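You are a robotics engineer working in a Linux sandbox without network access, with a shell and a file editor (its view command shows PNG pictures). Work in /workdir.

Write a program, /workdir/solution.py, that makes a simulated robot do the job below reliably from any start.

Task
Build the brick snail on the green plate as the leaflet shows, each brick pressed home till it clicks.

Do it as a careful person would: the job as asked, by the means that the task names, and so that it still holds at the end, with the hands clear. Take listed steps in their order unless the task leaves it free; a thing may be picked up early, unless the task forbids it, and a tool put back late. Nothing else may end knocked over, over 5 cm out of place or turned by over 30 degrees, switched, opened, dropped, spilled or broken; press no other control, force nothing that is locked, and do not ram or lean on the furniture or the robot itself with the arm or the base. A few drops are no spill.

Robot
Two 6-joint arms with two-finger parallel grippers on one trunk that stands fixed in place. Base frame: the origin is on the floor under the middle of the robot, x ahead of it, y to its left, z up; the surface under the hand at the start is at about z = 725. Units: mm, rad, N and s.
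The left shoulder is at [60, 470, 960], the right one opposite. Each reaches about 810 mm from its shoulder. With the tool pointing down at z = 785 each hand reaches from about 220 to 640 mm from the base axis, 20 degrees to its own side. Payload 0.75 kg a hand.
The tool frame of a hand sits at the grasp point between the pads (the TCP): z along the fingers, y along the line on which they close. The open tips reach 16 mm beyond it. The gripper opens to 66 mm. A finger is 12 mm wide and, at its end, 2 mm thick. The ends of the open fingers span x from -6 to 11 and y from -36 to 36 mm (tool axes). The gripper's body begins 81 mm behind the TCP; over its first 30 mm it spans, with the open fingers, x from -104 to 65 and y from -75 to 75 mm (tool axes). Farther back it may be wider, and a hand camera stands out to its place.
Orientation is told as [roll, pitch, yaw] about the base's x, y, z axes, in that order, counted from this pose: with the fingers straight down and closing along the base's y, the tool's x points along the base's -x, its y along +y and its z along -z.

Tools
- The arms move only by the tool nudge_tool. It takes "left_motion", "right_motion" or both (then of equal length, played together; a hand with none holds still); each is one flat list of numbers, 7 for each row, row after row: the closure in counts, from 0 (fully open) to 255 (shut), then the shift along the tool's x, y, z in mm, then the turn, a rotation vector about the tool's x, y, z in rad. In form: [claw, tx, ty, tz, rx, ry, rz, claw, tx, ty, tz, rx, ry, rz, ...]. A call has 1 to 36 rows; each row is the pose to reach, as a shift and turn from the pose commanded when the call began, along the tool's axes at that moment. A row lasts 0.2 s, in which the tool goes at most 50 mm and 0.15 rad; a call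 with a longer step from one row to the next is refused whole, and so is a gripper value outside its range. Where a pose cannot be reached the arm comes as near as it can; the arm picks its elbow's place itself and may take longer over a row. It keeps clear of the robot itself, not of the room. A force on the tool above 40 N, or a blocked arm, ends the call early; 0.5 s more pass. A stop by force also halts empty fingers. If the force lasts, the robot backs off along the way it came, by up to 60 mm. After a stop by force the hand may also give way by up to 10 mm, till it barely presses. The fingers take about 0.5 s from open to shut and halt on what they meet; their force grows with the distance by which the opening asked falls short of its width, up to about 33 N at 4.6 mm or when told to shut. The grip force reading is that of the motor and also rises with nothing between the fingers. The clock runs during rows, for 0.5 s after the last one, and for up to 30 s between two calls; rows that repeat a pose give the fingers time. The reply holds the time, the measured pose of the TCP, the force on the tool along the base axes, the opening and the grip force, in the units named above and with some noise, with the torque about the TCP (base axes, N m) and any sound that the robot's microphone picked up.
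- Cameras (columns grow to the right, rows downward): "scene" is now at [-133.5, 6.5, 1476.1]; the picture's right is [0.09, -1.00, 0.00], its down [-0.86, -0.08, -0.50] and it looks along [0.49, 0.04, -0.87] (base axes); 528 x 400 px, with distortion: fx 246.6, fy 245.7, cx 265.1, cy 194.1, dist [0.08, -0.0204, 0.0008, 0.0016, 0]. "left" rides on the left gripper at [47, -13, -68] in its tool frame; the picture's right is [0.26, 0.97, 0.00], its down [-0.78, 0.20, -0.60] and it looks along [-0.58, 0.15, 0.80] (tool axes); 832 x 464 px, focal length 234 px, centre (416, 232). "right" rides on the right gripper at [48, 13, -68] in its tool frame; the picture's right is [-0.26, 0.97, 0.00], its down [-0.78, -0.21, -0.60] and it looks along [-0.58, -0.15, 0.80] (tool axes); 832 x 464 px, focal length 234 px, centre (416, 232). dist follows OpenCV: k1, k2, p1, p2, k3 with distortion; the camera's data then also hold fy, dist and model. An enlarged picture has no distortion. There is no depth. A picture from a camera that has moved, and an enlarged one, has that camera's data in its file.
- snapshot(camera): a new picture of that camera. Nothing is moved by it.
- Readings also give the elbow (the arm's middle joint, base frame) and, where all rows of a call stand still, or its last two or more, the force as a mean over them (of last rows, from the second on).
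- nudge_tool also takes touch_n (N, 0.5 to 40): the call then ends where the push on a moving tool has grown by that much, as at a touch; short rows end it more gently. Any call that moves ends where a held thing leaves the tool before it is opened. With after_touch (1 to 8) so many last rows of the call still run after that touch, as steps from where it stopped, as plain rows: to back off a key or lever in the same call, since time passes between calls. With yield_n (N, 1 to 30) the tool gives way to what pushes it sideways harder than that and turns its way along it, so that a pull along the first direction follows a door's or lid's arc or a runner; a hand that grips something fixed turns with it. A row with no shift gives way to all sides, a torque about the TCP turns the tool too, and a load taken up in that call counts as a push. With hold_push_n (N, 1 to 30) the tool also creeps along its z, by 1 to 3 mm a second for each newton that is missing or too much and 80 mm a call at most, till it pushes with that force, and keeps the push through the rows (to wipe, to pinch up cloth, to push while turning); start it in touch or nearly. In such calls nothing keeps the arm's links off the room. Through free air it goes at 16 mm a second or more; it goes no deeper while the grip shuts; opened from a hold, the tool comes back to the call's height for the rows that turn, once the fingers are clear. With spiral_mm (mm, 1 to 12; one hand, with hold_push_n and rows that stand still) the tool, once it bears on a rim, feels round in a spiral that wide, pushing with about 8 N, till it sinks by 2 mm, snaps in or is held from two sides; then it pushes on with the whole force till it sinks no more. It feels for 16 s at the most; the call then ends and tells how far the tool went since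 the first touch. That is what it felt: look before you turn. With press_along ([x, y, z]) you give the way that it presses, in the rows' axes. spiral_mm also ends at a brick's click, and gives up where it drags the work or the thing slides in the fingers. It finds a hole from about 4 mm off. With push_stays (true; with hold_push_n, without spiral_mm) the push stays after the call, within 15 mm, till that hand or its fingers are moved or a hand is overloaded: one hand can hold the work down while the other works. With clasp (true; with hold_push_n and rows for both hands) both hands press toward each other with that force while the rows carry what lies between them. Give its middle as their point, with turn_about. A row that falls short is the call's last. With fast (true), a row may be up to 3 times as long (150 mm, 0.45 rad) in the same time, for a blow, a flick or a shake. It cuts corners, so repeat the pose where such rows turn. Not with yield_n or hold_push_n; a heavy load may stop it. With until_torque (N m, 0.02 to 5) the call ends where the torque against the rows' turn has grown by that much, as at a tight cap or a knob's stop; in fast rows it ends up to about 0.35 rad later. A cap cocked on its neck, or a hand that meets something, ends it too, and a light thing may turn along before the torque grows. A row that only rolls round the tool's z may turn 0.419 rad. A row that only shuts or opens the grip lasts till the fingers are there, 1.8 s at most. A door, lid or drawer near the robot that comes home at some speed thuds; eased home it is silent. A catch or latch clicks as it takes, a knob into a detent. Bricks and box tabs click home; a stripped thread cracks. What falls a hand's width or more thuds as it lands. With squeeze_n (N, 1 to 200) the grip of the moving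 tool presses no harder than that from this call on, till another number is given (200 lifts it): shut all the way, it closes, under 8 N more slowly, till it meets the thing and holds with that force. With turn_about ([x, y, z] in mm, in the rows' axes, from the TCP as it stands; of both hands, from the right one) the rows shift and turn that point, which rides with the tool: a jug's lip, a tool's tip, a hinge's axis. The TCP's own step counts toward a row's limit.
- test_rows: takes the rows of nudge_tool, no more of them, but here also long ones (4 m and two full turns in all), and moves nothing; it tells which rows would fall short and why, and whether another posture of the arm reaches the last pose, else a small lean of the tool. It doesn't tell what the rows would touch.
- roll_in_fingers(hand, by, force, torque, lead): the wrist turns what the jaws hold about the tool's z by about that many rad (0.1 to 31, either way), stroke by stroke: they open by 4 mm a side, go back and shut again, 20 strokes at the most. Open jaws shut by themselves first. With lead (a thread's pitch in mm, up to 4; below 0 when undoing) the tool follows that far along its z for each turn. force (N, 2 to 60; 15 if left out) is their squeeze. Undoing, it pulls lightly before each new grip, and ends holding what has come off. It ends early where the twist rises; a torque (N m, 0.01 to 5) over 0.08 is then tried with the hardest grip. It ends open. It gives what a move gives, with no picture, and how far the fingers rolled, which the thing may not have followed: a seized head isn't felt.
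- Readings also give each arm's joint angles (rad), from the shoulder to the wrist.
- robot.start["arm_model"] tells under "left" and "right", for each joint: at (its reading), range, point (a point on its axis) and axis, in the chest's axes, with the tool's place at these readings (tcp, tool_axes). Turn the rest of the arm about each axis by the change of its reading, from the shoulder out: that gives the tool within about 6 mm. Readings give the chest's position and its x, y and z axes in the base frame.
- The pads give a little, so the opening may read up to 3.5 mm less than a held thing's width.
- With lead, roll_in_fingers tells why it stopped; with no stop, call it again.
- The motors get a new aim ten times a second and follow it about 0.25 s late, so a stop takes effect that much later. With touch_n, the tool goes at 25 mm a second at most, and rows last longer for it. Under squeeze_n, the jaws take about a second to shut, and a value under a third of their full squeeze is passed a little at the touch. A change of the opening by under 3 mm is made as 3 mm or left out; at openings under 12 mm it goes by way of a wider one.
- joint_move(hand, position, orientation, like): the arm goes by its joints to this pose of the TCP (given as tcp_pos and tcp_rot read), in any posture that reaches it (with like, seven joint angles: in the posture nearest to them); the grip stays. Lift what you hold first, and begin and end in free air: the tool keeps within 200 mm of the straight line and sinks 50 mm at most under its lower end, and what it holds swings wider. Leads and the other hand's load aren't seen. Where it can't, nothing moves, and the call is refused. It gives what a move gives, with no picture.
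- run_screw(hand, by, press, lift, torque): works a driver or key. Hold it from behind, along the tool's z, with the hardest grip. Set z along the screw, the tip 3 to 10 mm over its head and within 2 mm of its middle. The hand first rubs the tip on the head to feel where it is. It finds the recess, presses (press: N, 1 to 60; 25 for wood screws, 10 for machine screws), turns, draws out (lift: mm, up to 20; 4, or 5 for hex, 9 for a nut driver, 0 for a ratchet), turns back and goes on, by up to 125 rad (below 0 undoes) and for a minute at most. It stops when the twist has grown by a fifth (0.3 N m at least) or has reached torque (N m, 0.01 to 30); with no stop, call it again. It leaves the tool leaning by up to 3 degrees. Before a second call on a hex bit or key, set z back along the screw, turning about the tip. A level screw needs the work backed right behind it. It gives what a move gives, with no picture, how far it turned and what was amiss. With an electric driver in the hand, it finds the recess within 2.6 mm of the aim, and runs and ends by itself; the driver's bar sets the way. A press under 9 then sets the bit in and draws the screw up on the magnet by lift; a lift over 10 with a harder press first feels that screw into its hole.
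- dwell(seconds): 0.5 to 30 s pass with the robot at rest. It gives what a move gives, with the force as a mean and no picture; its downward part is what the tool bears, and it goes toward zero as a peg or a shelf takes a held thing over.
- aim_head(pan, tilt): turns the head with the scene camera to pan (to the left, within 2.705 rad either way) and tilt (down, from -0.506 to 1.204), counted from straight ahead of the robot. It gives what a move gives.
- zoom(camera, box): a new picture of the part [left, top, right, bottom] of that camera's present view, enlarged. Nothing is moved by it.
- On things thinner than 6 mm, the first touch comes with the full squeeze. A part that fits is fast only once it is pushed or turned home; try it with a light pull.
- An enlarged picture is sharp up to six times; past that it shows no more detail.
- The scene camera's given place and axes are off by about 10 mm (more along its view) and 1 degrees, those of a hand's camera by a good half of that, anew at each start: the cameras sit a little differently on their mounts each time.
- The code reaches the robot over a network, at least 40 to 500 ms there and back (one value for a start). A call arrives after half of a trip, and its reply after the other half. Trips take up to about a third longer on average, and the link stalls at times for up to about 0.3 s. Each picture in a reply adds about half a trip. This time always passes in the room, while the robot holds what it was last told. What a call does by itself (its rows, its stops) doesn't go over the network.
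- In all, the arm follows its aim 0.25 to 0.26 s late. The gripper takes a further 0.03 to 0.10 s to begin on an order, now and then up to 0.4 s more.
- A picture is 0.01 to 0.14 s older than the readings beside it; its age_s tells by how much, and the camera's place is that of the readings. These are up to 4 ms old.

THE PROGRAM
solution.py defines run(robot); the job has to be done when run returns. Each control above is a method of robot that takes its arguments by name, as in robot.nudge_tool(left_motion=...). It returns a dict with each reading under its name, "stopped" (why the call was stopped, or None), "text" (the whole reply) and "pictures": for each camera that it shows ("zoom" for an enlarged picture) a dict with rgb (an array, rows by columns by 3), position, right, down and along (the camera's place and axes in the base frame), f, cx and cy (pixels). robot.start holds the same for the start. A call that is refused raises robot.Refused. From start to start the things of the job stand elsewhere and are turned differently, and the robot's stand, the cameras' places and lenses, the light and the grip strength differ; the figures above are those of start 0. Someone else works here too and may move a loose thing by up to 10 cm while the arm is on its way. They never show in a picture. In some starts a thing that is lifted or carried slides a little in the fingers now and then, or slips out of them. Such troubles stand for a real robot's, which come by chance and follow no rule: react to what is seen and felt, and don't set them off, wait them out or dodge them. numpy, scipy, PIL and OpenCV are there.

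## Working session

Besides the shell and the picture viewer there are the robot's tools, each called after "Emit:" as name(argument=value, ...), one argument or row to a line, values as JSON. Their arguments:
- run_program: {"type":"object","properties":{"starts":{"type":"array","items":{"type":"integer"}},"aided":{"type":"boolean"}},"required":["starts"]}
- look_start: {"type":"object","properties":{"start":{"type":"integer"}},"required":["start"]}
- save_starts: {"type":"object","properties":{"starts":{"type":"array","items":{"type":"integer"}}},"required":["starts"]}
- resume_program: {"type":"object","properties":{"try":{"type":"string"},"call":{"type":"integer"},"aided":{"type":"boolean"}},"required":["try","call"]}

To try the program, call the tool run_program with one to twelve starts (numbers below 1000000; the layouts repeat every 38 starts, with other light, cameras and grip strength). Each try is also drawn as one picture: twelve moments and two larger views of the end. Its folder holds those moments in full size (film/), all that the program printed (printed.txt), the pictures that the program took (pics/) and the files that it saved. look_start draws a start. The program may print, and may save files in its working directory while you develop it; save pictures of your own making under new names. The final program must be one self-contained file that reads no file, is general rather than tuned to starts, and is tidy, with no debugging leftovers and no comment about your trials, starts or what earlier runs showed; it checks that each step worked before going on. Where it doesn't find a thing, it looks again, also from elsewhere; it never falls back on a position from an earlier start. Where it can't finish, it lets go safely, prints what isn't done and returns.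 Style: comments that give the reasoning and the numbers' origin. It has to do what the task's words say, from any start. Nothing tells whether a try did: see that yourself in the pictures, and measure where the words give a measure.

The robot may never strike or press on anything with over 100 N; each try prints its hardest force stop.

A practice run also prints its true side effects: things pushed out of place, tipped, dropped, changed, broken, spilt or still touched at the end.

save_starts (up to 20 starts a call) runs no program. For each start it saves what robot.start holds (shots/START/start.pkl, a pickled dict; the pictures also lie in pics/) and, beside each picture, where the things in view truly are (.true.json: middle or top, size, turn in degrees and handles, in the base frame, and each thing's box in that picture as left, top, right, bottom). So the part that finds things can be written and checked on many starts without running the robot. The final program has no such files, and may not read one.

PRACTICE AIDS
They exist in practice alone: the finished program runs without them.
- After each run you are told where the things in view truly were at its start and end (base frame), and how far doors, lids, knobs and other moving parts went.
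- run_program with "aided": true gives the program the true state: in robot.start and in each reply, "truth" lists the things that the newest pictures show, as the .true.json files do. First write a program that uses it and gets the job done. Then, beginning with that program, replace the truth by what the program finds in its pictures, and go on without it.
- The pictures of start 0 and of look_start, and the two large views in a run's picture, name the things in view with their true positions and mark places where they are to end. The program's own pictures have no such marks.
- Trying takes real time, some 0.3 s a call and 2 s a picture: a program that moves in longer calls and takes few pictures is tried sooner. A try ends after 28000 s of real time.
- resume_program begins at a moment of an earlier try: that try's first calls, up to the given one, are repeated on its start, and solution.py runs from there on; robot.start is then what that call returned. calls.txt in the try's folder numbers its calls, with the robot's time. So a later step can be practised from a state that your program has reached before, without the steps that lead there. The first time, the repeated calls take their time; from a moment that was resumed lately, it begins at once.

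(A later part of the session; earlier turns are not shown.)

```bash
cd /workdir && sed -n 1,390p src/d_builder.py
```

```text
# ---------------------------------------------------------------- choosing how to move a brick

# One leg of a brick's way: the tool's pose at the pick, how the brick then sits in the hand, and the spot where it is
# set down for another leg (None if it goes to its seat).
Leg = namedtuple('Leg', 'cost arm brick grasp held spot')
PITCHES, ROLLS = np.radians([0, 12, -12, 24, -24]), np.radians([0, 10, -10, 18, -18])
STEEP_PITCHES, STEEP_ROLL = np.radians([0, 20, -20, 40, -40]), np.radians(43)        # the gripper's body nears the table
PLAY = 13.0                                  # the fingers open this much wider than a brick, to fit between neighbours


def grasp_of(kind, turn, pitch=0.0, roll=0.0):
    """The tool's pose in a brick's frame. The tips hold its upper half, which keeps them above the trays' rims."""
    tips = (1.2 if kind == 'tile' else 9.0) + 4.8 * abs(np.sin(pitch))
    return at(z=tips, yaw=turn) @ frame(FINGERS_DOWN @ rot([0, pitch, 0]) @ rot([roll, 0, 0])) @ at(z=-TIP)


def grasps_of_fallen(brick):
    """Poses of the tool in a brick's frame that close on two faces which stand about plumb, with the tips midway."""
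    middle, up = [-8 * (brick.kind == 'slope'), 0, SHAPES[brick.kind].top / 2], brick.pose[2, :3]
    axes = np.eye(3)[int(brick.kind in ('long', 'slope')):]      # one is too long, the other has no front to speak of
    for across, pitch in product([*axes, *-axes], STEEP_PITCHES):
        down = across * (across @ up) - up
        if np.linalg.norm(down) > 0.85:
            down /= np.linalg.norm(down)
            yield frame(np.c_[np.cross(across, down), across, down] @ rot([0, pitch, 0]), middle) @ at(z=-TIP)


def width_of(kind, grasp):
    return np.ptp(SHAPES[kind].hull[:, np.abs(grasp[:3, 1]).argmax()])


def lean_cost(kind, pitch):
    """A lean gains reach, but is worse to see and to press with, most of all for the thin tile."""
    return (18 * abs(pitch) + 30 * pitch ** 2) * (1.6 if kind == 'tile' else 1)


def pick_turns(kind):
    return np.arange(0, 2 * np.pi - 0.01, dict(slope=np.pi, round=np.pi / 4).get(kind, TURN_OF_SYMMETRY[kind]))


def seat_turns(kind, turn):
    """The fingers go down on both sides of the snail's wall; for an eye, before and behind it, clear of the other."""
    return [turn] if kind == 'slope' else np.array([0, np.pi]) + (np.pi / 2 if kind == 'round' else 0)


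def hand_points(opening):
    """Points on the fingers, the camera and the gripper's body (tool axes), from the measures given for them."""
    fingers = [(x * across, side * (opening / 2 + y), z) for x in (-1, 1) for side in (-1, 1)
               for across, y, z in ((5, 1, TIP), (9, 7, 4), (14, 15, -14), (26, 28, -42))]
    camera = product((30, 65), (-30, 0, 30), [-50])
    body = product(np.linspace(-104, 65, 7), np.linspace(-75, 75, 6), [-81])
    return np.array([*fingers, *camera, *body])


def crowding(T, width, things):
    """How deep (mm) the hand at T, open for this width, would reach into the things [(shape, pose)], or its body
    into a tray's rim, with 3 mm to spare."""
    P = apply(T, hand_points(width + PLAY))
    depth = max(3 + TRAY_RIM - P[16:, 2].min(), 0)
    for shape, pose in things:
        if np.linalg.norm(pose[:2, 3] - T[:2, 3]) < 180:
            under = pose[2, 3] + shape.top + STUD_H - P[:, 2]
            depth = max(depth, 3 + np.minimum(under, -outside(pose, shape.half, P)).max())
    return depth


# ---------------------------------------------------------------- the job

TABLE_AREA = (170, -620), (720, 620)         # all of the table that the arms can reach
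LEAFLET = 650.0                              # it stands on the table beyond this x
TOUCH = STUD_H + 0.9                         # the last height over the seat at which a brick is still steered
# A brick that has caught its studs stands 3.3 mm above its seat till it snaps down; one that hasn't, STUD_H.
FLUSH, PERCHED = 3.3 / 2, (3.3 + STUD_H) / 2


class Builder:
    def __init__(self, robot):
        self.rig = Rig(robot)
        self.arms = self.rig.arms
        self.built, self.parts = [], alone('plate')              # the steps done, and their model in the plate's frame
        self.plate, self.bricks, self.room, self.scene_error, self.calibrated = None, [], {}, np.zeros(3), False

    # ---- getting about

    def snail(self):
        return [(shape, self.plate @ A) for shape, A in self.parts]

    def lifted(self, arm, T):
        """The tool's pose, raised if need be till a held brick, as a rule 26 mm under the TCP, is well above everything."""
        top = max(TRAY_FLOOR + BRICK_H, *(TABLE + A[2, 3] + shape.top for shape, A in self.parts))
        lowest = apply(T @ arm.load.pose, SHAPES[arm.load.kind].hull)[:, 2].min() if arm.load else np.inf
        return raised(T, max(top + 24 - min(lowest, T[2, 3] - 26), 0))

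    def travel(self, arm, goal, climb=True):
        """Straight up, across above the loose bricks and the snail, and straight down to the goal."""
        self.make_way(arm)
        start = self.lifted(arm, arm.pose)
        arm.go(*[start, *(self.lifted(arm, T) for T in arm.line(start, goal))] * int(climb), goal)

    def make_way(self, arm):
        for other in self.arms:
            if other is not arm:
                self.park(other)

    def park(self, arm):
        """Out to the arm's own side, where it hides nothing from the scene camera and is in nobody's way."""
        if not arm.parked:
            arm.go(raised(arm.pose, max(870 - arm.pose[2, 3], 0)), pointing_down([300, arm.shoulder[1], 1000], 0))
            arm.parked = True

    # ---- finding things

    def survey(self):
        """Find the plate, the loose bricks and the free room with the scene camera."""
        for arm in self.arms:
            self.park(arm)
        self.rig.call('aim_head', pan=0.0, tilt=0.95)
        whole, views = self.rig.picture('scene'), []
        for y in (320, 0, -320):                                 # three enlargements span the table
            middle, half = whole.project(apply(inv(whole.pose), [410, y, TABLE])), 0.33 * whole.f * whole.size / whole.size[0]
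            views.append(self.rig.picture('scene', np.r_[middle - half, middle + half]))
        balance = table_balance(np.vstack([view.rgb for view in views]))
        for view in views:
            view.pose, view.balance = at(*-self.scene_error) @ view.pose, balance
        plate = find_plate(Overhead(views, *TABLE_AREA, TABLE + PLATE_H), self.parts, self.plate)
        if plate is None:
            raise Trouble("the plate isn't to be seen")
        self.plate = level(plate, TABLE)
        for view in views:                                       # the plate's size tells the camera's true height
            view.pose = raised(view.pose, TABLE - plate[2, 3])
            self.hide_snail(view)
        above = Overhead(views, *TABLE_AREA, TRAY_RIM - 5)
        self.bricks = find_bricks(above, KINDS_OF, self.plate)
        self.room = {TABLE: above.room('wood'), TRAY_FLOOR: above.room('pale') - 10}       # less a tray's rim

    def hide_snail(self, view, above=TABLE):
        """Mask the snail's bricks, or those that rise above some height."""
        view.blockers = view.blockers + [(shape, inv(view.pose) @ pose, 1.5) for shape, pose in self.snail()[1:]
                                         if pose[2, 3] + shape.top > above]

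    def calibrate_camera(self, arm):
        """The hand's camera looks at its own fingers, with the table behind them."""
        side = np.sign(arm.shoulder[1])
        for y, yaw in ((300, 0), (150, 0.8), (350, -0.8)):
            self.travel(arm, pointing_down([330, side * y, TABLE + 150], side * yaw))
            view = arm.look()
            mount, score = find_mount(view, arm.stated_mount, arm.width)
            if score > 0.6:
                arm.mount, arm.balance = mount, table_balance(view.rgb)
                return
        raise Trouble(f"the {arm.name} camera doesn't make out its fingers")

    def calibrate(self):
        """Each hand looks at the plate. That ties both arms and the scene camera together."""
        for arm in self.arms:
            self.calibrate_camera(arm)
            out = self.plate[:3, 3] - arm.shoulder
            distance, back = np.hypot(*out[:2]), WRIST + 140
            lean = np.arcsin(np.clip((distance - 530) / back, 0, 0.7))          # from afar it points at the plate
            self.travel(arm, self.plate @ at(yaw=bearing(out) - bearing(self.plate[:, 0]))
                        @ frame(FINGERS_DOWN @ rot([0, -lean, 0])) @ at(z=WRIST - back))
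            self.find_snail_again(arm, arm.look())

        def errors(x):                                           # the plate's place, and each arm's offsets
            plate, rows = self.plate @ at(x[0], x[1], 0, x[2]), [x[:3] / [20, 20, 0.02]]
            for arm, offset in zip(self.arms, x[3:].reshape(2, 6)):
                q, Y = arm.sights[-1]
                rows += [untwist(inv(plate) @ arm.fk(q + offset) @ Y) / [2, 2, 1.5, 0.005, 0.005, 0.01], offset / USUAL_OFFSET]
            return np.concatenate(rows)

        x = least_squares(errors, np.zeros(15), x_scale=[10, 10] + [0.02] * 13).x
        if np.hypot(*x[:2]) > 50 or np.abs(errors(x)).max() > 4:
            raise Trouble('the plate was moved while the hands looked at it')
        self.arms[0].offset, self.arms[1].offset = x[3:].reshape(2, 6)
        self.scene_error -= self.plate[:3, :3] @ [x[0], x[1], 0]

    def find_snail_again(self, arm, view):
        """The plate's pose from a wide view. It may have been moved by 100 mm."""
        X = inv(view.pose) @ level(self.plate, TABLE)
        found = find_snail(view, self.parts, X, 40, np.radians([-5, 0, 5]))
        if found.score < 0.52:
            found = best_of([found, find_snail(view, self.parts, X, 130, np.radians(np.arange(-44, 45, 4)))])
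        if found.score < FAIR_FIT:
            raise Trouble("the hand's camera doesn't find the plate")
        arm.learn(found.X)
        view.pose = arm.pose @ arm.mount
        return view.pose @ found.X

    def look_round(self, arm, point, kind, colour):
        """Look at a point from close by, and put what is seen of one colour in the place of what was known there."""
        def cost(way):                                           # to look back toward the platform, the hand turns round
            hand, T = way
            return min(hand.strain(T), 50) + np.linalg.norm(hand.stretch(T)) / 100 + max(300 - T[0, 3], 0) / 10 + 2 * (hand is not arm)

        poses = [pointing_down(point, yaw) @ at(50, 0, -130) for yaw in np.arange(0, 6.28, np.pi / 6)]   # mid-picture
        arm, T = min(product(self.arms, poses), key=cost)
        arm.grip(OPEN)
        self.travel(arm, at(min(LEAFLET - 110 - T[0, 3], 0)) @ T)                # the gripper's body stands out by 104 mm
        view = arm.look()
        self.hide_snail(view)
        centre = view.pose[:2, 3].round()
        for brick in find_bricks(Overhead([view], centre - 260, centre + 260, TRAY_RIM), [colour], self.plate, kind, point[:2]):
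            if brick.score > SURE:
                self.enter(brick)

    def enter(self, new):
        """Note a brick in the place of what was known of its colour there."""
        self.bricks = [new] + [b for b in self.bricks if b.colour != new.colour
                               or np.linalg.norm((b.pose - new.pose)[:2, 3]) > 1.7 * SHAPES[new.kind].half[1]]

    def accounted_for(self, step):
        """Whether as many bricks of this step's sort are known as the snail still needs."""
        return sum(b[:2] == step[:2] and b.score > SURE for b in self.bricks) >= sum(s[:2] == step[:2] for s in self.missing())

    def scout(self, step):
        """Look for the bricks of a step's sort: with the scene camera, then with the hands at each patch of their colour,
        the doubtful ones first, and at last all over the table, of which the platform hides a strip from above."""
        if not self.accounted_for(step):
            self.survey()
        patches = sorted((b for b in self.bricks if b.colour == step.colour), key=lambda b: -b.score)
        doubtful, sure = ([b.pose[:2, 3] for b in patches if (b.score > SURE) == is_sure][:5] for is_sure in (False, True))
        for place in [*doubtful, self.plate[:2, 3], *sure, *product((230, 480), range(-400, 401, 200))]:
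            if not self.accounted_for(step):
                self.look_round(None, np.r_[place, TRAY_FLOOR], step.kind, step.colour)

    # ---- planning

    def things_but(self, brick):
        return self.snail() + [(SHAPES[b.kind], b.pose) for b in self.bricks if b is not brick and b.score > GOOD_FIT]

    def picks(self, brick, rolls):
        """Ways to take a brick as (cost, arm, turn, pitch, roll)."""
        things, width = self.things_but(brick), 2 * SHAPES[brick.kind].half[1]
        for arm, turn, pitch, roll in product(self.arms, pick_turns(brick.kind), PITCHES, rolls):
            T = brick.pose @ grasp_of(brick.kind, turn, pitch, roll)
            cost = arm.strain(T) + lean_cost(brick.kind, pitch) + (6 + 20 * abs(roll) if roll else 0)
            if cost < np.inf:
                yield cost + crowding(T, width, things) / 2 + arm.doubt(T), arm, turn, pitch, roll

    def seatings(self, arm, kind, seat, turn, pitch):
        """Ways to set a brick on its seat as (cost, its pose in the hand)."""
        here, grasps = level(self.plate, TABLE) @ seat, [grasp_of(kind, t, pitch) for t in seat_turns(kind, turn)]
        return [(2 * arm.strain(here @ G) + arm.doubt(here @ G), inv(G)) for G in grasps]

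    def direct_legs(self, brick, seat):
        for cost, arm, turn, pitch, _ in self.picks(brick, [0]):
            for more, held in self.seatings(arm, brick.kind, seat, turn, pitch):
                yield Leg(cost + more, arm, brick, grasp_of(brick.kind, turn, pitch), held, None)

    def spots(self, kind, near):
        """A few free places for a brick, as (x, y, z), those with the least near(place) first."""
        need, places, known = np.linalg.norm(SHAPES[kind].half) + 22, [], [b for b in self.bricks if b.score > GOOD_FIT]
        for (z, room), x, y in product(self.room.items(), range(275, 560, 15), range(-450, 451, 15)):
            p, spare = np.array([x, y, z]), room[y - TABLE_AREA[0][1], x - TABLE_AREA[0][0]] - need
            spare = min(spare, outside(self.plate, SHAPES['plate'].half, p) - need)
            if spare > -12 and all(np.linalg.norm(b.pose[:3, 3] - p) > need + SHAPES[b.kind].half[0] for b in known):
                places.append((near(p) + max(-spare, 0) / 2, p))
        chosen = []
        for _, p in sorted(places, key=lambda place: place[0]):
            if len(chosen) < 4 and all(np.linalg.norm(p - other) > 40 for other in chosen):
                chosen.append(p)
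        return chosen

    def relay_legs(self, brick, seat):
        """First legs to a spot that both arms reach, from where the brick can go on to its seat.

        Close to the platform the hand has to roll, and then holds the brick by its edges: good enough for this leg."""
        picks = sorted(self.picks(brick, ROLLS), key=lambda pick: pick[0])[:30]
        shared = self.spots(brick.kind, lambda p: sum(arm.strain(pointing_down(p + TIP * UP, 0)) for arm in self.arms)
                            if abs(p[1]) < 70 else 50 + abs(p[1]) / 10)
        for p, yaw in product(shared, turns_of(brick.kind, np.pi / 4)):
            onward = min((leg.cost for leg in self.direct_legs(brick._replace(pose=at(*p, yaw)), seat)), default=np.inf)
            for (cost, arm, turn, pitch, roll), spin in product(picks, np.arange(0, 2 * np.pi - 0.01, max(TURN_OF_SYMMETRY[brick.kind], np.pi / 4))):
                spot, G = at(*p, yaw + spin), grasp_of(brick.kind, turn, pitch, roll)
                cost += 7 + onward + arm.strain(spot @ G)         # a second pick is worth a fair lean
                if cost < np.inf:
                    cost += crowding(spot @ G, width_of(brick.kind, G), self.snail()) / 2
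                yield Leg(cost, arm, brick, G, inv(G), spot)

    def righting_legs(self, brick):
        """Legs that turn a fallen brick toward upright: the hand takes it leaning one way and lets go leaning another.

        That turns it by up to 80 degrees, from where it tips on to its next face, so one on its back needs two legs."""
        things, leans = self.things_but(brick), [(0, pitch) for pitch in STEEP_PITCHES] + [(STEEP_ROLL, 0), (-STEEP_ROLL, 0)]

        def cost(arm, T, G):
            own = arm.strain(T) + arm.doubt(T) + 10 * (1 + T[2, 2])
            return own if own == np.inf else own + crowding(T, width_of(brick.kind, G), things)

        for arm in self.arms:
            spots = self.spots(brick.kind, lambda p: np.linalg.norm(p[:2] - [400, arm.shoulder[1] / 2]) / 20)
            for G in grasps_of_fallen(brick):
                taking = cost(arm, brick.pose @ G, G)
                for p, yaw, lean in product(spots if taking < np.inf else (), np.arange(8) * np.pi / 4, leans):
                    spot = at(*p) @ resting(brick.kind, pointing_down(p, yaw)[:3, :3] @ rot([*lean, 0]) @ G[:3, :3].T)
                    if tilt_of(spot) < max(tilt_of(brick.pose) + 0.1, 0.3):
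                        yield Leg(taking + cost(arm, spot @ G, G) + 40 * tilt_of(spot), arm, brick, G, inv(G), spot)

    def plan(self, step, least_score):
        """The best next leg for any brick that this step can use, or None. One that has fallen goes first."""
        bricks, seat, legs = [b for b in self.bricks if b[:2] == step[:2] and b.score > least_score], seat_of(step), []
        fallen = [b for b in bricks if not upright(b.pose) or outside(self.plate, SHAPES['plate'].half, b.pose[:3, 3]) < 0]
        for b in fallen or bricks:
            legs += [*self.direct_legs(b, seat), *self.relay_legs(b, seat)] if upright(b.pose) else self.righting_legs(b)
        tested = {}

        def clear(arm, T):
            key = arm.name, T.round(1).tobytes()
            if key not in tested:
                self.make_way(arm)
                tested[key] = len(tested) < 80 and arm.clear_of_body(T, 10)
            return tested[key]

        for leg in sorted((leg for leg in legs if leg.cost < np.inf), key=lambda leg: leg.cost):
            if clear(leg.arm, leg.brick.pose @ leg.grasp) and (upright(leg.brick.pose) or clear(leg.arm, leg.spot @ leg.grasp)):
                return leg
        return None

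    def choose_head(self):
        """The plate is the same from both ends, so the head goes where the arms have it easiest."""
        def effort(turn):
            return sum(min(min(cost + lean_cost(step.kind, pitch), 100) for arm, t, pitch in product(self.arms, pick_turns(step.kind), PITCHES)
                           for cost, _ in self.seatings(arm, step.kind, at(yaw=turn) @ seat_of(step), t, pitch))
                       for step in STEPS)

        self.plate = self.plate @ at(yaw=min((0, np.pi), key=effort))

    # ---- taking a brick and putting it down

    def spy(self, brick, view, reach, turn=0.16):
        """The brick as a view shows it, within so many mm and rad of where it was."""
        self.hide_snail(view, brick.pose[2, 3] + STUD_H)
        yaws = [0] if brick.kind == 'round' and upright(brick.pose) else np.arange(-turn, turn + 0.01, 0.053)
        found = match_brick(view, brick.kind, brick.colour, brick.pose, reach, yaws)
        return brick._replace(pose=seen_at(view, found.X), score=found.score)

    def fetch(self, leg):
        """Take the leg's brick. False if it isn't where it was; what the hand saw is then noted instead."""
        arm = leg.arm
        self.bricks = [b for b in self.bricks if b is not leg.brick]
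        arm.grip(OPEN)
        self.travel(arm, raised(leg.brick.pose @ leg.grasp, 75))
        brick = self.spy(leg.brick, arm.look(), 28)
        if brick.score > GOOD_FIT:
            arm.grip(width_of(brick.kind, leg.grasp) + PLAY)
            arm.go(raised(brick.pose @ leg.grasp, 28))
            brick = self.spy(brick, arm.look(apply(brick.pose, [0, 0, 12]), 55), 8)
        if brick.score <= (GOOD_FIT if brick.kind == 'round' else SURE):       # an underside fits a top by 0.5
            self.look_round(arm, leg.brick.pose[:3, 3], brick.kind, brick.colour)
            return False
        if not arm.clear_of_body(brick.pose @ leg.grasp, 5):
            self.enter(brick)
            return False
        with arm.attempt(brick.pose @ leg.grasp):
            self.take(arm, brick, brick.pose @ leg.grasp, leg.held)
        arm.go(raised(arm.pose, 30), step=15)
        self.feel(arm)
        return True

    def take(self, arm, brick, goal, held):
        """Bring the fingers down round a brick and shut them. A move ends up to 5 mm off, so short steps follow."""
        arm.go(raised(goal, 23), step=15)
        rest = arm.force
        for h, allowed in ((20, 2), (18, 2.5), (17, 3), (8, 0), (0, 1.8), (0, 1.8), (0, 1.8)):
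            miss = apply(raised(goal, h), [0, 0, TIP]) - apply(arm.pose, [0, 0, TIP])
            if np.hypot(*miss[:2]) > allowed or h == 0 and abs(miss[2]) > (1 if brick.kind == 'tile' else 2):
                arm.shift(miss)
            if arm.force > rest + 12:                            # the table, or else something in the way
                break
        if np.linalg.norm((goal - arm.pose)[:3, 3]) > 5.5:
            raise Trouble("the hand doesn't get to the brick")
        arm.grip(0)
        if abs(arm.width - width_of(brick.kind, inv(held)) + 1) > 3.5:            # the pads give about 1 mm
            raise Trouble(f'the fingers closed to {arm.width} mm')
        arm.load = Load(brick.kind, brick.colour, held, held)

    def feel(self, arm):
        """Measure how the brick sits in the hand. Between the pads it can slide along x and z and turn about y."""
        kind, colour, _, pose = arm.load
        view = arm.look(apply(arm.pose @ pose, [0, 0, 10]), SHAPES[kind].half[0] + 18)
        parts, sigma = alone(kind), [3, 3, 3, 0.015, 0.015, 0.015]
        best = fit(view, parts, inv(arm.mount) @ pose, sigma, (1, 0.7, 0.5, 0.3, 0.25))
        if best.score < 0.75:
            tilts = [(0, pitch) for pitch in (0, 0.12, -0.12, 0.24, -0.24)] + [(0.2, 0), (-0.2, 0)]
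            for z, tilt in product((0, 4, -4), tilts):
                start = arm.pose @ at(z=TIP) @ frame(rot([*tilt, 0]), (0, 0, z - TIP)) @ pose
                for rough in search_brick(view, kind, colour, start, 9, [0]):
                    other = fit(view, parts, rough.X, sigma, (1.5, 1, 0.7, 0.5, 0.3, 0.25))
                    best = best_of([best, Fit(other.X, other.score - (0.06 if any(tilt) else 0.02))])
            best = fit(view, parts, best.X, sigma, (0.7, 0.5, 0.3, 0.25))
```

```bash
cd /workdir && sed -n 390,760p src/d_builder.py
```

```text
            best = fit(view, parts, best.X, sigma, (0.7, 0.5, 0.3, 0.25))
        if best.score < GOOD_FIT:
            raise Trouble("the held brick can't be made out")
        arm.load = Load(kind, colour, arm.mount @ best.X, arm.mount @ best.X)

    def lower(self, arm, most):
        """Down in short steps till the tool lags 4 mm behind them, which is about 6 N; False if it meets nothing."""
        z = arm.pose[2, 3]
        for down in np.arange(2.5, most + 5, 2.5):
            arm.shift([0, 0, -2.5])
            if arm.pose[2, 3] - (z - down) > 4:
                return True
        return False

    def let_go(self, arm):
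        arm.load = None
        arm.grip(min(arm.width + PLAY + 2, OPEN))
        arm.go(arm.pose @ at(z=-35), step=12)

    def put_down(self, arm, spot):
        self.travel(arm, raised(spot, 25) @ inv(arm.load.pose))
        with suppress(Trouble):                                  # unseen, it is still set down by feel
            self.feel(arm)
        arm.go(raised(spot, 12) @ inv(arm.load.pose), step=10)
        arm.shift([0, 0, spot[2, 3] + 2 - (arm.pose @ arm.load.pose)[2, 3]])
        if not self.lower(arm, 10):
            raise Trouble('the brick meets no table')
        brick = Brick(arm.load.kind, arm.load.colour, level(arm.pose @ arm.load.pose, spot[2, 3]), 1.0)
        self.let_go(arm)
        if tilt_of(spot) < 0.4:
            self.enter(brick)
        else:                                                    # it tips over by itself
            self.look_round(arm, np.r_[spot[:2, 3], TRAY_FLOOR], brick.kind, brick.colour)

    # ---- setting a brick on the snail

    def vantage(self, arm, goal):
        """Go above the goal, but so far back that the camera sees the plate's near edge and can count its studs."""
        plate = level(self.plate, TABLE)
        eye = inv(plate) @ goal @ frame(p=arm.mount[:3, 3])
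        back = eye[:2, 0] / np.linalg.norm(eye[:2, 0])           # the picture ends 8 degrees behind the fingers' way
        foot = eye[:2, 3] - eye[:2, 2] * eye[2, 3] / eye[2, 2]
        self.travel(arm, at(*plate[:2, :2] @ back * max(np.abs(back) @ SHAPES['plate'].half - back @ foot, 0)) @ self.lifted(arm, goal))

    def approach(self, arm, seat):
        """Bring the held brick over the plate, and find that afresh."""
        self.vantage(arm, raised(level(self.plate, TABLE) @ seat, 45) @ inv(arm.load.pose))
        view = arm.look()
        self.mask_load(arm, view)
        self.plate = self.find_snail_again(arm, view)

    def mask_load(self, arm, view):
        """Follow the held brick in a view and mask it. Its depth is poorly seen there, so that stays as measured."""
        shape, X = SHAPES[arm.load.kind], inv(arm.mount) @ arm.load.measured
        found = fit(view, alone(arm.load.kind), X, [0.3, 0.3, 0.3, 0.005, 0.005, 0.005], (1, 0.7, 0.5, 0.3, 0.25))
        arm.load = arm.load._replace(pose=arm.mount @ found.X)
        if found.score < 0.5 or np.linalg.norm(found.X[:3, 3] - X[:3, 3]) > 0.45:       # it has slid
            self.feel(arm)
        view.blockers = view.blockers + [(shape, inv(arm.mount) @ arm.load.pose, 2.5)]

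    def sight(self, arm, seat, *other_places):
        """Fit the held brick and the snail to one picture. False if the snail isn't where it was."""
        view = arm.look(apply(self.plate @ seat, [0, 0, 10]), 50 if arm.load.kind == 'round' else 80)
        self.mask_load(arm, view)
        return self.follow_snail(view, *other_places)

    def follow_snail(self, view, *other_places):
        found = best_of(fit(view, self.parts, inv(view.pose) @ plate, [4, 4, 4, 0.03, 0.03, 0.03], (2.5, 2, 1.5, 1, 0.7, 0.5, 0.3, 0.3))
                        for plate in (self.plate, *other_places))
        if found.score > 0.5:
            self.plate = view.pose @ found.X
        return found.score > 0.5

    def misfit(self, arm, seat):
        """The held brick's shift and turn from its seat, in the seat's axes."""
        d = untwist(inv(self.plate @ seat) @ arm.pose @ arm.load.pose)
        return d * [1, 1, 1, 1, 1, arm.load.kind != 'round']

    def off(self, arm, seat):
        """About how far (mm) the held brick's sockets lie beside their studs."""
        d = self.misfit(arm, seat)
        return np.hypot(*d[:2]) + 0.5 * abs(d[5]) * (SHAPES[arm.load.kind].half[0] - 8)

    def slant(self, arm, seat, missed):
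        """How far the way down to the seat leans, in mm along the seat's x and y for each mm of height.

        A joint that has to reverse first stands still for 2 to 20 mm of command. So the brick comes in on a slant
        that keeps every joint turning one way, even with corrections added, and from the side that has no neighbour.
        Joints that stick and slip spoil some slants again and again, so those that have missed lose in favour."""
        here = self.plate @ seat
        q = arm.ik(here @ inv(arm.load.pose), arm.q + arm.offset)
        rates = np.linalg.inv(arm.chain(q)[1])[[0, 1, 2, 4], :3] @ here[:3, :3]
        shape, options = SHAPES[arm.load.kind], [0.45 * np.array([np.cos(a), np.sin(a)]) for a in np.arange(0, 6.28, np.pi / 12)]
        for other, A in self.parts[1:]:
            way = apply(inv(seat), A[:3, 3])
            if way[2] > -1 and (np.abs(way[:2]) < shape.half + other.half + 5).all():
                options = [s for s in options if s @ way[:2] < -0.15 * np.linalg.norm(way[:2])]
        return max(options, key=lambda s: (np.abs(rates @ [*s, 1]) / np.linalg.norm(rates[:, :2], axis=1)).min()
                   * 0.7 ** sum(np.linalg.norm(s - m) < 0.3 for m in missed))

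    def land(self, arm, seat, slant):
        """One go at bringing the brick down onto its studs, which catch it from about 1 mm off.

        The joints read in steps of 0.1 degrees, nearly 1 mm at the tool, so every step is steered by a picture."""
        def goal(h):
            return self.plate @ seat @ at(*slant * max(h - TOUCH + 0.3, 0), h, self.spin(arm, seat)) @ inv(arm.load.pose)

        def step(h):
            arm.shift((goal(h) @ arm.load.pose - arm.pose @ arm.load.pose)[:3, 3])
            if arm.force > rest + 10 and self.misfit(arm, seat)[2] > 10:       # friction alone adds up to 7 N
                raise Trouble('something is in the way')
            return self.sight(arm, seat)

        self.travel(arm, goal(36), climb=self.misfit(arm, seat)[2] > 30)
        for again in (True, True, False):                        # all turning is done up here
            arm.go(goal(24), step=6)
            if not self.sight(arm, seat):
                return False
            d = self.misfit(arm, seat)
            if not again or np.hypot(*d[3:5]) < 0.014 and abs(d[5]) * SHAPES[arm.load.kind].half[0] < 0.4:
                break
            arm.go(goal(36), step=15)
        rest = arm.force
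        if not all(step(h) for h in (15, 10, 7.3, TOUCH)):
            return False
        for _ in range(2):                                       # it can go on along the slant, but not back
            d = self.misfit(arm, seat)
            if self.off(arm, seat) > 0.55 and d[:2] @ slant > -0.3 and not step(min(d[2], TOUCH) - 0.3):
                return False
        if self.off(arm, seat) > 0.75:
            return False
        arm.shift((self.plate @ seat)[:3, 2] * (2.8 - self.misfit(arm, seat)[2]))
        arm.push(arm.force + 5, (self.plate @ seat)[:3, 3])
        if self.misfit(arm, seat)[2] < 2.6:                      # it is sinking home, and a picture would drown its click
            return True
        return self.sight(arm, seat) and self.off(arm, seat) < (1.2 if arm.load.kind == 'round' else 0.9)

    def spin(self, arm, seat):
        """A round brick has no turn of its own, so the hand's is kept square to the seat."""
        if arm.load.kind != 'round':
            return 0.0
        across = (inv(arm.load.pose))[:3, 1]
        return wrap(2 * -bearing(across)) / 2

    def loose(self, held=0):
        """How many bricks have yet to click."""
        return len(self.built) + held - self.rig.home

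    def press(self, arm, kind, point, firmly):
        """Press harder step by step till all has clicked, then ease off, which can pry a brick loose again.

        One stud takes about 10 N, four take 20 N and eight 30 N. Much more would make a brick that has missed its
        studs skid off, so it is only used on one that is known to sit on them. The robot stops a move at 40 N."""
        forces = (13, 17, 22, 27, 31) if kind == 'round' else (20, 26, 31, 35, 38, 45)
        held = arm.load is not None
        for _ in range(3):
            loose = self.loose(held)
            for force in forces if firmly else forces[:4 if kind == 'long' else 3]:
                if self.loose(held) >= max(loose, 1):
                    arm.push(force, point)
            clicked = self.loose(held) < loose
            for _ in range(5):                                   # by halves: over 35 N the robot eases off by itself
                if arm.force > 6:
                    arm.push(max(arm.force / 2 - 3, 3), point)
            if not clicked or self.loose(held) <= 0:
                return

    def caught(self, arm, seat):
        """Lift the brick a little. If it has caught its studs the snail comes along, and is then set back.

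        None if the snail isn't seen in either place."""
        start, in_hand = arm.pose, inv(arm.pose) @ self.plate
        for _ in range(3):
            if arm.pose[2, 3] < start[2, 3] + 6:
                arm.go(raised(arm.pose, 9), step=4)
        if not self.sight(arm, seat, arm.pose @ in_hand):
            return None
        if self.misfit(arm, seat)[2] > TOUCH + 1:
            return False
        in_hand = inv(arm.pose) @ self.plate
        arm.go(start, step=3)
        self.lower(arm, 8)
        self.plate = arm.pose @ in_hand
        return True

    def settle(self, arm, seat):
        """Press the brick firmly if it has caught its studs; gives what caught() does.

        The lift can pry it off them again, so that is left out where the picture leaves no doubt."""
        for first in (True, False, False):
            seen, height = self.sight(arm, seat), self.misfit(arm, seat)[2]
            flush, centred = seen and height < FLUSH, seen and height < STUD_H and self.off(arm, seat) < 0.4
            caught = flush or first and centred or self.caught(arm, seat)
            if caught:
                self.press(arm, arm.load.kind, (self.plate @ seat)[:3, 3], firmly=True)
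            if not caught or flush or self.loose(1) <= 0:
                break
        return caught

    def place(self, arm, step):
        """Set the held brick on its seat, press it and let go."""
        seat, caught, slants = seat_of(step), None, []
        try:
            for _ in range(12):
                if caught is None:
                    self.approach(arm, seat)
                slants.append(self.slant(arm, seat, slants))
                if self.land(arm, seat, slants[-1]):
                    self.press(arm, step.kind, (self.plate @ seat)[:3, 3], firmly=False)
                caught = self.loose(1) <= 0 or self.settle(arm, seat)
                if caught:
                    return
            raise Trouble("the brick doesn't find its studs")
        finally:                                                 # on its studs it would take the snail along
            if arm.load and self.misfit(arm, seat)[2] < TOUCH + 1:
                self.let_go(arm)

    def inspect(self, arm, step):
        """With the hand clear above a seat: how far the brick there stands above it, or None if there is none."""
        seat = seat_of(step)
        others = alone('plate') + [(SHAPES[s.kind], seat_of(s)) for s in self.built if s != step]
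        arm.grip(OPEN)
        view = arm.look(apply(self.plate @ seat, [0, 0, 10]), 60 if step.kind == 'round' else 80)
        fingers = view.blockers
        view.blockers = fingers + [(SHAPES[step.kind], inv(view.pose) @ self.plate @ seat, 4)]
        if not self.follow_snail(view):
            self.plate = self.find_snail_again(arm, view)
        view.blockers = fingers + [(shape, inv(view.pose) @ self.plate @ A, -0.3) for shape, A in others[1:]]
        X = inv(view.pose) @ self.plate @ seat
        starts = [at(), at(z=3)] + [twist([0, 0, 2, *tilt, 0]) for tilt in ((0.08, 0), (-0.08, 0), (0, 0.06), (0, -0.06))]
        found = best_of(fit(view, alone(step.kind), X @ start, [0.3, 0.3, 3, 0.03, 0.03, 0.01], (1, 0.7, 0.5, 0.3, 0.25))
                        for start in starts)
        return (inv(X) @ found.X)[2, 3] if plainly_seen(view, Brick(*step[:2], view.pose @ found.X, found.score)) else None

    def note(self, built):
        self.built = built
        self.parts = alone('plate') + [(SHAPES[step.kind], seat_of(step)) for step in built]

    def hover(self, step):
        """Bring an open hand above a seat. Gives the arm, and its tool's pose in the plate's frame with the tips on
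        the middle of the brick there, or between a slope's studs."""
        point = seat_of(step) @ at(-8 * (step.kind == 'slope'), 0, SHAPES[step.kind].top + STUD_H * (step.kind == 'round'))
        ways = [(arm, point @ at(yaw=turn) @ frame(FINGERS_DOWN @ rot([0, pitch, 0])) @ at(z=-TIP), pitch)
                for arm, turn, pitch in product(self.arms, seat_turns(step.kind, 0), PITCHES)]
        arm, tool, _ = min(ways, key=lambda way: way[0].strain(self.plate @ way[1]) + lean_cost(step.kind, way[2]))
        arm.grip(OPEN)
        self.vantage(arm, raised(self.plate @ tool, 45))
        self.plate = self.find_snail_again(arm, arm.look())
        self.travel(arm, raised(self.plate @ tool, 22))
        return arm, tool

    def resume(self, step):
        """If a mishap has left the step's brick unaccounted for, it may be on its seat or lie loose on the studs."""
        if self.accounted_for(step):
            return
        arm, _ = self.hover(step)
        height = self.inspect(arm, step)
        if height is not None and height < PERCHED:
            return self.note(self.built + [step])
        view = arm.look()
        brick = self.spy(Brick(*step[:2], raised(self.plate @ seat_of(step), STUD_H), 0), view, 28, 0.53)
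        if plainly_seen(view, brick):
            self.enter(brick)

    def press_again(self, step):
        """Press a brick on its seat with the shut fingertips. True if it was flush and has had the full force."""
        arm, tool = self.hover(step)
        height, home, touched = self.inspect(arm, step), self.rig.home, False
        if height is not None:
            arm.grip(0)
            for h in (15, 10, 6):
                arm.shift((raised(self.plate @ tool, h) - arm.pose)[:3, 3])
            touched = self.lower(arm, 10)
            if touched:
                self.press(arm, step.kind, apply(self.plate @ tool, [0, 0, TIP]), firmly=True)
            arm.go(raised(arm.pose, 25), step=12)
        if height is None or height > PERCHED and self.rig.home == home:
            self.note([s for s in self.built if s != step])
            raise Trouble(f'the {step.colour} {step.kind} brick is off its studs')
        return touched and height < FLUSH

    def secure(self):
        """A pop doesn't tell which brick came loose, so the uppermost ones are pressed, the newest first."""
        def covers(a, b):
            return a.layer > b.layer and (np.abs([a.x - b.x, a.y - b.y]) < SHAPES[a.kind].half + SHAPES[b.kind].half).all()

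        uppermost = [b for b in self.built[::-1] if not any(covers(a, b) for a in self.built)]
        home = self.rig.home
        flush = [self.press_again(step) for step in uppermost[:1] + uppermost if self.loose() > 0]
        if all(flush) and self.rig.home == home:                 # nothing gave under the full force: a click went unheard
            self.rig.home = len(self.built)

    def add(self, step):
        """Bring a brick to its seat, by as many legs as that takes."""
        for _ in range(10):
            self.scout(step)
            leg = self.plan(step, SURE) or self.plan(step, GOOD_FIT)
            if leg is None:
                raise Trouble('none is to be had')
            if not self.fetch(leg):
                continue
            if leg.spot is not None:
                self.put_down(leg.arm, leg.spot)
                continue
            with leg.arm.attempt(level(self.plate, TABLE) @ seat_of(step) @ inv(leg.held)):
                self.place(leg.arm, step)
            if self.loose(1) > 0 and self.inspect(leg.arm, step) is None:
                raise Trouble("it isn't on its seat")
            self.note(self.built + [step])
            return
        raise Trouble("it doesn't get to the plate")

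    def unload(self, arm):
        """Set down what a hand still holds, and let go."""
        if arm.load and arm.holds():
            spots = self.spots(arm.load.kind, lambda p: arm.strain(pointing_down(p + TIP * UP, 0))
                               + np.linalg.norm(p - arm.pose[:3, 3]) / 50)
            if not spots:
                raise Trouble('there is no room to put the brick down')
            self.put_down(arm, at(*spots[0]) @ resting(arm.load.kind, (arm.pose @ arm.load.pose)[:3, :3]))
        elif arm.claw:
            self.let_go(arm)
        arm.grip(OPEN)

    def missing(self):
        return [step for step in STEPS if step not in self.built]

    def build(self):
        """Go on from wherever the job stands."""
        for arm in self.arms:
            self.unload(arm)
        self.survey()
        if not self.calibrated:
            self.calibrate()
            self.survey()
            self.choose_head()
            self.calibrated = True
        elif self.missing():
            self.resume(self.missing()[0])
        self.secure()
        while self.missing():
            self.add(self.missing()[0])
            self.secure()
        if self.loose() > 0:
            raise Trouble("a brick hasn't clicked")


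def run(robot):
    builder, setbacks = Builder(robot), []
    while setbacks.count(len(builder.built)) < 5 and len(setbacks) < 25:
        try:
            builder.build()
            print('The snail is built.')
            break
        except Trouble as trouble:
            setbacks.append(len(builder.built))
            print(f'After {len(builder.built)} bricks: {trouble}')
    else:
        print('Not done:', ', '.join(f'{step.colour} {step.kind}' for step in builder.missing()) or 'a brick is not pressed home')
    for arm, finish in product(builder.arms, (builder.unload, builder.park)):
        try:
            finish(arm)
        except Trouble as trouble:
            print(f'The {arm.name} hand is not clear: {trouble}')
```

```bash
cd /workdir && cat dev/harness.py && cat dev/off.py && cat dev/mk.sh && cat dev/ed.py && cat dev/show.py && cat dev/story.py
```

```text
"""Development wrapper: logs calls, pictures and fits."""
import pickle, time, traceback, sys, cv2, numpy as np
import snail as S
STAGE=True
np.set_printoptions(suppress=True,linewidth=200,precision=2)
D=np.array([1,1,1,57.3,57.3,57.3])
def f6(T): return np.round(S.untwist(T)*D,1)
class G: n=0; clock=0; truth=None; log=[]; t0=time.time(); pics=0; view=None
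def say(*a): print('[%d %.0fs]'%(G.n,G.clock),*a)
def wrap(cls,name,after=None,before=None):
    old=getattr(cls,name)
    def new(self,*a,**k):
        if before: before(self,*a,**k)
        r=old(self,*a,**k)
        if after: after(self,r,*a,**k)
        return r
    setattr(cls,name,new)
def draw(view,parts,X,img=None,col=(0,255,255)):
    img=view.rgb.copy() if img is None else img
    e=S.visible(view,parts,X)
    for u in view.project(S.apply(X,e[:,:3])): cv2.circle(img,(int(u[0]*16),int(u[1]*16)),8,col,-1,cv2.LINE_AA,4)
    return img
def after_call(rig,r,control,**k):
    G.n+=1; G.clock=r.get('clock',G.clock)
    if r.get('truth'): G.truth=r['truth']
    extra=[l for l in r['text'].split('\n') if not l.startswith(('left_','right_','chest','head pan','clock','left joints','right joints')) and 'times; it has' not in l and not l.startswith('stops so far')]
    if control=='nudge_tool' and extra: say('TEXT',extra)
    if control=='test_rows' and 'short' in r['text']: say('TEST',r['text'][:110])
    G.log.append(dict(n=G.n,control=control,args=k,r={a:b for a,b in r.items() if a!='pictures'}))
wrap(S.Rig,'call',after_call)
def after_look(arm,v,*a,**k):
    G.view=v; G.log.append(dict(n=G.n,control='look',arm=arm.name,pose=v.pose.copy(),f=v.f,centre=v.centre,mount=arm.mount,width=arm.width,balance=arm.balance,load=arm.load and tuple(arm.load),png=cv2.imencode('.jpg',v.rgb[...,::-1],[1,97])[1]))
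wrap(S.Arm,'look',after_look)
def after_play(arm,r,*a,**k): G.log.append(dict(n=G.n,control='state',arm=arm.name,q=arm.q,cmd=arm.cmd,pose=arm.pose,force=arm.force))
wrap(S.Arm,'play',after_play)
oldfit=S.fit
class Last: fits=[]
def fit(view,parts,X,*a,**k):
    r=oldfit(view,parts,X,*a,**k); Last.fits.append((parts,r)); del Last.fits[:-60]; return r
S.fit=fit
def best(test): return max([r.score for p,r in Last.fits if test(p)],default=0)
def clear(*a,**k): Last.fits.clear()
def after_sight(b,r,arm,seat,*o):
    G.seat=seat; G.b=b; G.log.append(dict(n=G.n,control='sight',rel=b.misfit(arm,seat),plate=b.plate,seat=seat,kind=arm.load.kind))
    say('  sight %.2f %.2f'%(best(lambda p:p is not b.parts),best(lambda p:p is b.parts)),'REL',np.round(b.misfit(arm,seat)*D,2),'F',arm.force,'plate',f6(b.plate),'H',f6(arm.load.pose@S.frame(S.FINGERS_DOWN))[:3])
wrap(S.Builder,'sight',after_sight,clear); wrap(S.Builder,'approach',after_sight,clear)
wrap(S.Builder,'inspect',lambda b,r,*a: say('  inspect %.2f %.2f'%(best(lambda p:p is not b.parts),best(lambda p:p is b.parts)),r),clear)
wrap(S.Builder,'land',lambda b,r,*a: say('  LANDED',r))
G.seat=None
def after_shift(arm,r,*a,**k):
    G.log.append(dict(n=G.n,control='shift',way=np.array(a[0]),seat=None if G.seat is None else G.b.plate@G.seat))
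wrap(S.Arm,'shift',after_shift)
def after_push(arm,r,force,point):
    say('     push %.0f'%force,np.round(G.b.misfit(arm,G.seat)*D,2) if arm.load else arm.pose[:3,3],arm.force,arm.width)
wrap(S.Arm,'push',after_push)
def after_plan(b,leg,step,least):
    G.seat=None; kind,colour=step[:2]
    if leg is None: say('PLAN none',kind,colour,[(x.kind,x.colour,x.pose[:3,3].round().tolist(),round(x.score,2)) for x in b.bricks if x.colour==colour]); return
    T=leg.brick.pose@leg.grasp; l,y=S.lean_and_yaw(T)
    say('PLAN',kind,colour,leg.arm.name,'cost %.1f'%leg.cost,'at',leg.brick.pose[:3,3].round(),'lean',np.degrees(l[:2]).round(),'yaw %.0f'%np.degrees(y),'spot',None if leg.spot is None else (leg.spot[:3,3].round(),'tilt %.0f > %.0f'%(np.degrees(S.tilt_of(leg.brick.pose)),np.degrees(S.tilt_of(leg.spot))),np.degrees(S.lean_and_yaw(leg.spot@leg.grasp)[0][:2]).round()),'real %.0f'%(time.time()-G.t0))
wrap(S.Builder,'plan',after_plan)
def after_spy(b,r,brick,view,*a): say('  spy %.2f'%best(lambda p:True),f6(S.inv(brick.pose)@r.pose))
wrap(S.Builder,'spy',after_spy,clear)
def after_fetch(b,r,leg): say('  fetched',r,leg.arm.width,'%.2f'%best(lambda p:True),f6(S.inv(leg.held)@leg.arm.load.pose) if r else '')
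wrap(S.Builder,'fetch',after_fetch)
def after_survey(b,r): say('SURVEY',f6(b.plate),[(x.kind[:2]+x.colour[0],*x.pose[:3,3].round().astype(int).tolist(),round(x.score,2)) for x in b.bricks])
wrap(S.Builder,'survey',after_survey)
wrap(S.Builder,'calibrate',lambda b,r: say('CALIB',b.scene_error,[(f6(S.inv(a.stated_mount)@a.mount),np.degrees(a.offset).round(1)) for a in b.arms]))
wrap(S.Builder,'slant',lambda b,r,*a: say('  slant',r))
def before_clear(b):
    if G.n: say('TRUTH at trouble',[(a.name,a.pose[:3,3].round(),a.width) for a in b.arms])
wrap(S.Builder,'build',None,before_clear)
wrap(S.Builder,'note',lambda b,r,built: say('BUILT',len(built),'home',b.rig.home))
wrap(S.Builder,'press_again',None,lambda b,step: say('PRESS AGAIN',step))
wrap(S.Builder,'place',lambda b,r,arm,step: b.inspect(arm,step) if b.loose(1)<=0 else None)
wrap(S.Builder,'caught',lambda b,r,*a: say('  CAUGHT',r))
wrap(S.Builder,'resume',None,lambda b,step: say('RESUME',step))
wrap(S.Builder,'look_round',lambda b,r,arm,p,k,c: say('LOOKED',np.round(p),[(x.kind[:2]+x.colour[0],*x.pose[:3,3].round().astype(int).tolist(),round(x.score,2),'tilt %.0f'%np.degrees(S.tilt_of(x.pose))) for x in b.bricks if x.colour==c]) or tell(b))
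def before_feel(b,arm): G.before=arm.load.measured
wrap(S.Builder,'feel',lambda b,r,arm: say('  feel %.2f'%Last.fits[-1][1].score,arm.load.kind,f6(S.inv(G.before)@arm.load.pose)),before_feel)
oldmount=S.find_mount
def find_mount(*a):
    r=oldmount(*a); say('MOUNT %.2f'%r[1]); return r
S.find_mount=find_mount
import random
G.stage=False; G.armed=None; G.dropped=set()
def arm_drop(phase):
    def f(b,arm,*a,**k):
        n=len(b.built)
        if G.stage and arm.load and n not in G.dropped and G.phases[n]==phase: G.armed=(phase,b); G.dropped.add(n)
    return f
wrap(S.Builder,'vantage',None,arm_drop('carry')); wrap(S.Builder,'land',None,arm_drop('land'))
oldrows=S.Arm.rows
def rows(arm,origin,aims):
    r=oldrows(arm,origin,aims)
    if G.armed and arm.load:
        phase,b=G.armed; G.armed=None
        r=r+r[-7:]*4; i=G.rng.randrange(len(aims)) if phase=='carry' else len(aims)-1
        for j in (i,i+1,i+2): r[7*j]=int(255*(1-min(arm.width+8,65)/65.8))
        say('DROP',phase,arm.load.kind,aims[i][:3,3].round(),'row',i,'of',len(aims))
    return r
S.Arm.rows=rows
def tell(b):
    if G.stage and G.dropped and G.truth: say('LIE',[(t['name'][:18],np.round(t['centre']).astype(int).tolist(),round(t.get('tilt',0))) for t in G.truth if 'centre' in t and S.STEPS[max(G.dropped)].colour in t['name']])
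wrap(S.Builder,'survey',lambda b,r: tell(b))
def run(robot):
    G.stage=STAGE and bool(robot.start.get('truth')); G.rng=random.Random(str(robot.start['left_tcp_pos'])+str(robot.start['left_wrist_force']))
    G.phases=[G.rng.choice(['carry','carry','carry','land',None,None,None,None]) for _ in range(11)]
    try: S.run(robot)
    except Exception: traceback.print_exc(file=sys.stdout)
    r=robot.snapshot(camera='scene'); v=''
    if r.get('truth'):
        from verdict import verdict
        v=verdict([(t['name'],t['centre'],t['yaw']) for t in r['truth'] if 'centre' in t])
    say('END real %.0f'%(time.time()-G.t0),v)
    pickle.dump(G.log,open('log.pkl','wb')); print(' '*2100+v)
import pickle,numpy as np,cv2
import snail as S
from snail import *
from sheet import sheet
np.set_printoptions(suppress=True,linewidth=200,precision=2)
D=np.array([1,1,1,57.3,57.3,57.3])
def f6(T): return np.round(untwist(T)*D,2)
_c={}
def load(run):
    if run not in _c: _c[run]=pickle.load(open(f'/workdir/runs/{run}/log.pkl','rb'))
    return _c[run]
def view_of(run,n):
    e=min((e for e in load(run) if e['control']=='look'),key=lambda e:abs(e['n']-n))
    T=e['pose']; v=View(dict(rgb=np.ascontiguousarray(cv2.imdecode(e['png'],1)[...,::-1]),f=e['f'],cx=e['centre'][0]+.5,cy=e['centre'][1]+.5,right=T[:3,0],down=T[:3,1],along=T[:3,2],position=T[:3,3]))
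    v.balance=e['balance']; v.blockers=[(FINGER_BULK[s],inv(e['mount'])@at(y=s*e['width']/2),1.5) for s in (1,-1)]
    return v,e
ALL=[(s.kind,seat_of(s)) for s in STEPS]
def parts_upto(n): return alone('plate')+[(SHAPES[k],A) for k,A in ALL[:n]]
def draw(view,parts,X,img=None,col=(0,255,255),k=1):
    img=cv2.resize(view.rgb,None,fx=k,fy=k,interpolation=cv2.INTER_CUBIC) if img is None else img
    e=visible(view,parts,X)
    for u in (view.project(apply(X,e[:,:3]))+.5)*k-.5: cv2.circle(img,(int(u[0]*16),int(u[1]*16)),14,col,-1,cv2.LINE_AA,4)
    return img
cd /workdir/src; python3 - <<'PY'
import glob
body='\n\n'.join(open(f).read() for f in sorted(glob.glob('[a-z]_*.py')))
open('/workdir/dev/snail.py','w').write(body)
h=open('/workdir/dev/harness.py').read()
h=h.replace('import snail as S','''class _Proxy:
    def __getattr__(self,k): return _G[k]
    def __setattr__(self,k,v): _G[k]=v
S=_Proxy()''').replace('        from verdict import verdict\n','')
v=open('/workdir/dev/verdict.py').read()
open('/workdir/solution.py','w').write(body+'\n\n_H=dict(_G=globals(),__name__="harness")\nexec(%r,_H)\n_H["real_run"]=run\nrun=_H["run"]\n'%(v+'\n'+h.replace('S.run(robot)','real_run(robot)')))
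PY
def sub(p,a,b,cnt=1):
    s=open(p).read(); assert s.count(a)>=1,(p,a); open(p,'w').write(s.replace(a,b,cnt))
def between(p,a,b,new):
    s=open(p).read(); i=s.index(a); j=s.index(b,i) if b else len(s); open(p,'w').write(s[:i]+new+s[j:])
A,B,C,Dd,H=['/workdir/'+p for p in ('src/a_geometry.py','src/b_vision.py','src/c_arm.py','src/d_builder.py','dev/harness.py')]
"""show.py run n1 n2 ... [crop=x0,y0,x1,y1] [cols=2] [w=1400]"""
import pickle,sys,numpy as np,cv2
from sheet import sheet
opt=dict(a.split('=') for a in sys.argv[1:] if '=' in a); ims=[]; L=None
for a in sys.argv[1:]:
    if '=' in a: continue
    if 'start' in a: L=[e for e in pickle.load(open(f'/workdir/runs/{a}/log.pkl','rb')) if e['control']=='look']; continue
    e=min(L,key=lambda e:abs(e['n']-int(a))); im=cv2.imdecode(e['png'],1)[...,::-1]
    if 'gamma' in opt: im=(255*(im/255.)**float(opt['gamma'])).astype(np.uint8)
    if 'crop' in opt: x0,y0,x1,y1=map(int,opt['crop'].split(',')); im=im[y0:y1,x0:x1]
    im=np.ascontiguousarray(im); cv2.putText(im,str(e['n']),(5,18),0,0.6,(0,255,255),2); ims.append(im)
sheet(ims,int(opt.get('cols',2)),'/workdir/pics/show.png',int(opt.get('w',1300)))
"""story.py run [from to]: the mishaps of a staged run"""
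import sys,re
lo,hi=(int(sys.argv[2]),int(sys.argv[3])) if len(sys.argv)>2 else (0,1e9); n=0; last=None; lastlook=None
for l in open(f'/workdir/runs/{sys.argv[1]}/printed.txt'):
    m=re.match(r'\[(\d+) ',l); n=int(m[1]) if m else n
    if not lo<=n<=hi: continue
    l=l.rstrip()
    if 'LIE' in l:
        k=re.sub(r"'[a-z\- ]+', ",'',l[l.index('LIE'):])
        if k!=last: print('    ',k[:150])
        last=k
    elif 'LOOKED' in l:
        k=l[l.index('] [',12):]
        if k!=lastlook: print(l[:190])
        lastlook=k
    elif re.search(r"DROP|^After|BUILT|Not done|fetched False|thud|stopped",l) or 'PLAN' in l and 'tilt' in l and 'tilt 0 >' not in l: print(re.sub(r'array|real \d+','',l)[:170])
```

```bash
cd /workdir && ls runs/019 runs/019/* | head -60 && cat dev/t35.py
```

```text
from off import *
import time
cases=[('017_start0',461,'orange',(390,325)),('017_start0',648,'orange',(420,150)),('017_start2',221,'yellow',(690,210)),('017_start2',423,'yellow',(690,210)),('017_start4',254,'yellow',(425,145)),('017_start6',47,'yellow',(415,140)),('017_start8',301,'yellow',(405,150)),('017_start12',338,'yellow',(410,200)),('017_start14',178,'yellow',(240,150))]
ims=[]
for run,n,col,px in cases:
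    v,e=view_of(run,n)
    ray=v.pose[:3,:3]@np.r_[(np.array(px)-v.centre)/v.f,1]; p=v.pose[:3,3]+ray*(739-v.pose[2,3])/ray[2]
    L=load(run); pl=[x for x in L if x['control']=='sight' and x['n']<=n]; pl=pl[-1] if pl else [x for x in L if x['control']=='sight'][0]
    nb={'017_start0':4,'017_start2':1,'017_start4':0,'017_start6':0,'017_start8':1,'017_start12':1,'017_start14':1}[run]
    f=find_snail(v,parts_upto(nb),inv(v.pose)@level(pl['plate'],TABLE),130,np.radians(np.arange(-44,45,4))); plate=v.pose@f.X if f.score>.4 else pl['plate']
    v.blockers=v.blockers+[(s,inv(v.pose)@plate@A,1.5) for s,A in parts_upto(nb)[1:]]
    c=v.pose[:2,3].round(); t=time.time()
    img=v.rgb.copy()
    for b in find_bricks(Overhead([v],c-260,c+260,TRAY_RIM),[col],plate,dict(orange='slope',yellow='long')[col],p[:2]):
        print(run,n,b.kind,'%.2f'%b.score,'tilt %.0f'%np.degrees(tilt_of(b.pose)),apply(b.pose,[0,0,11.7]).round(),'%.1fs'%(time.time()-t))
        draw(v,alone(b.kind),inv(v.pose)@b.pose,img,(0,255,255) if b.score>SURE else (255,0,255))
    ims.append(img)
sheet(ims,3,'/workdir/pics/show.png',1800)ls: cannot access 'runs/019': No such file or directory
ls: cannot access 'runs/019/*': No such file or directory
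```

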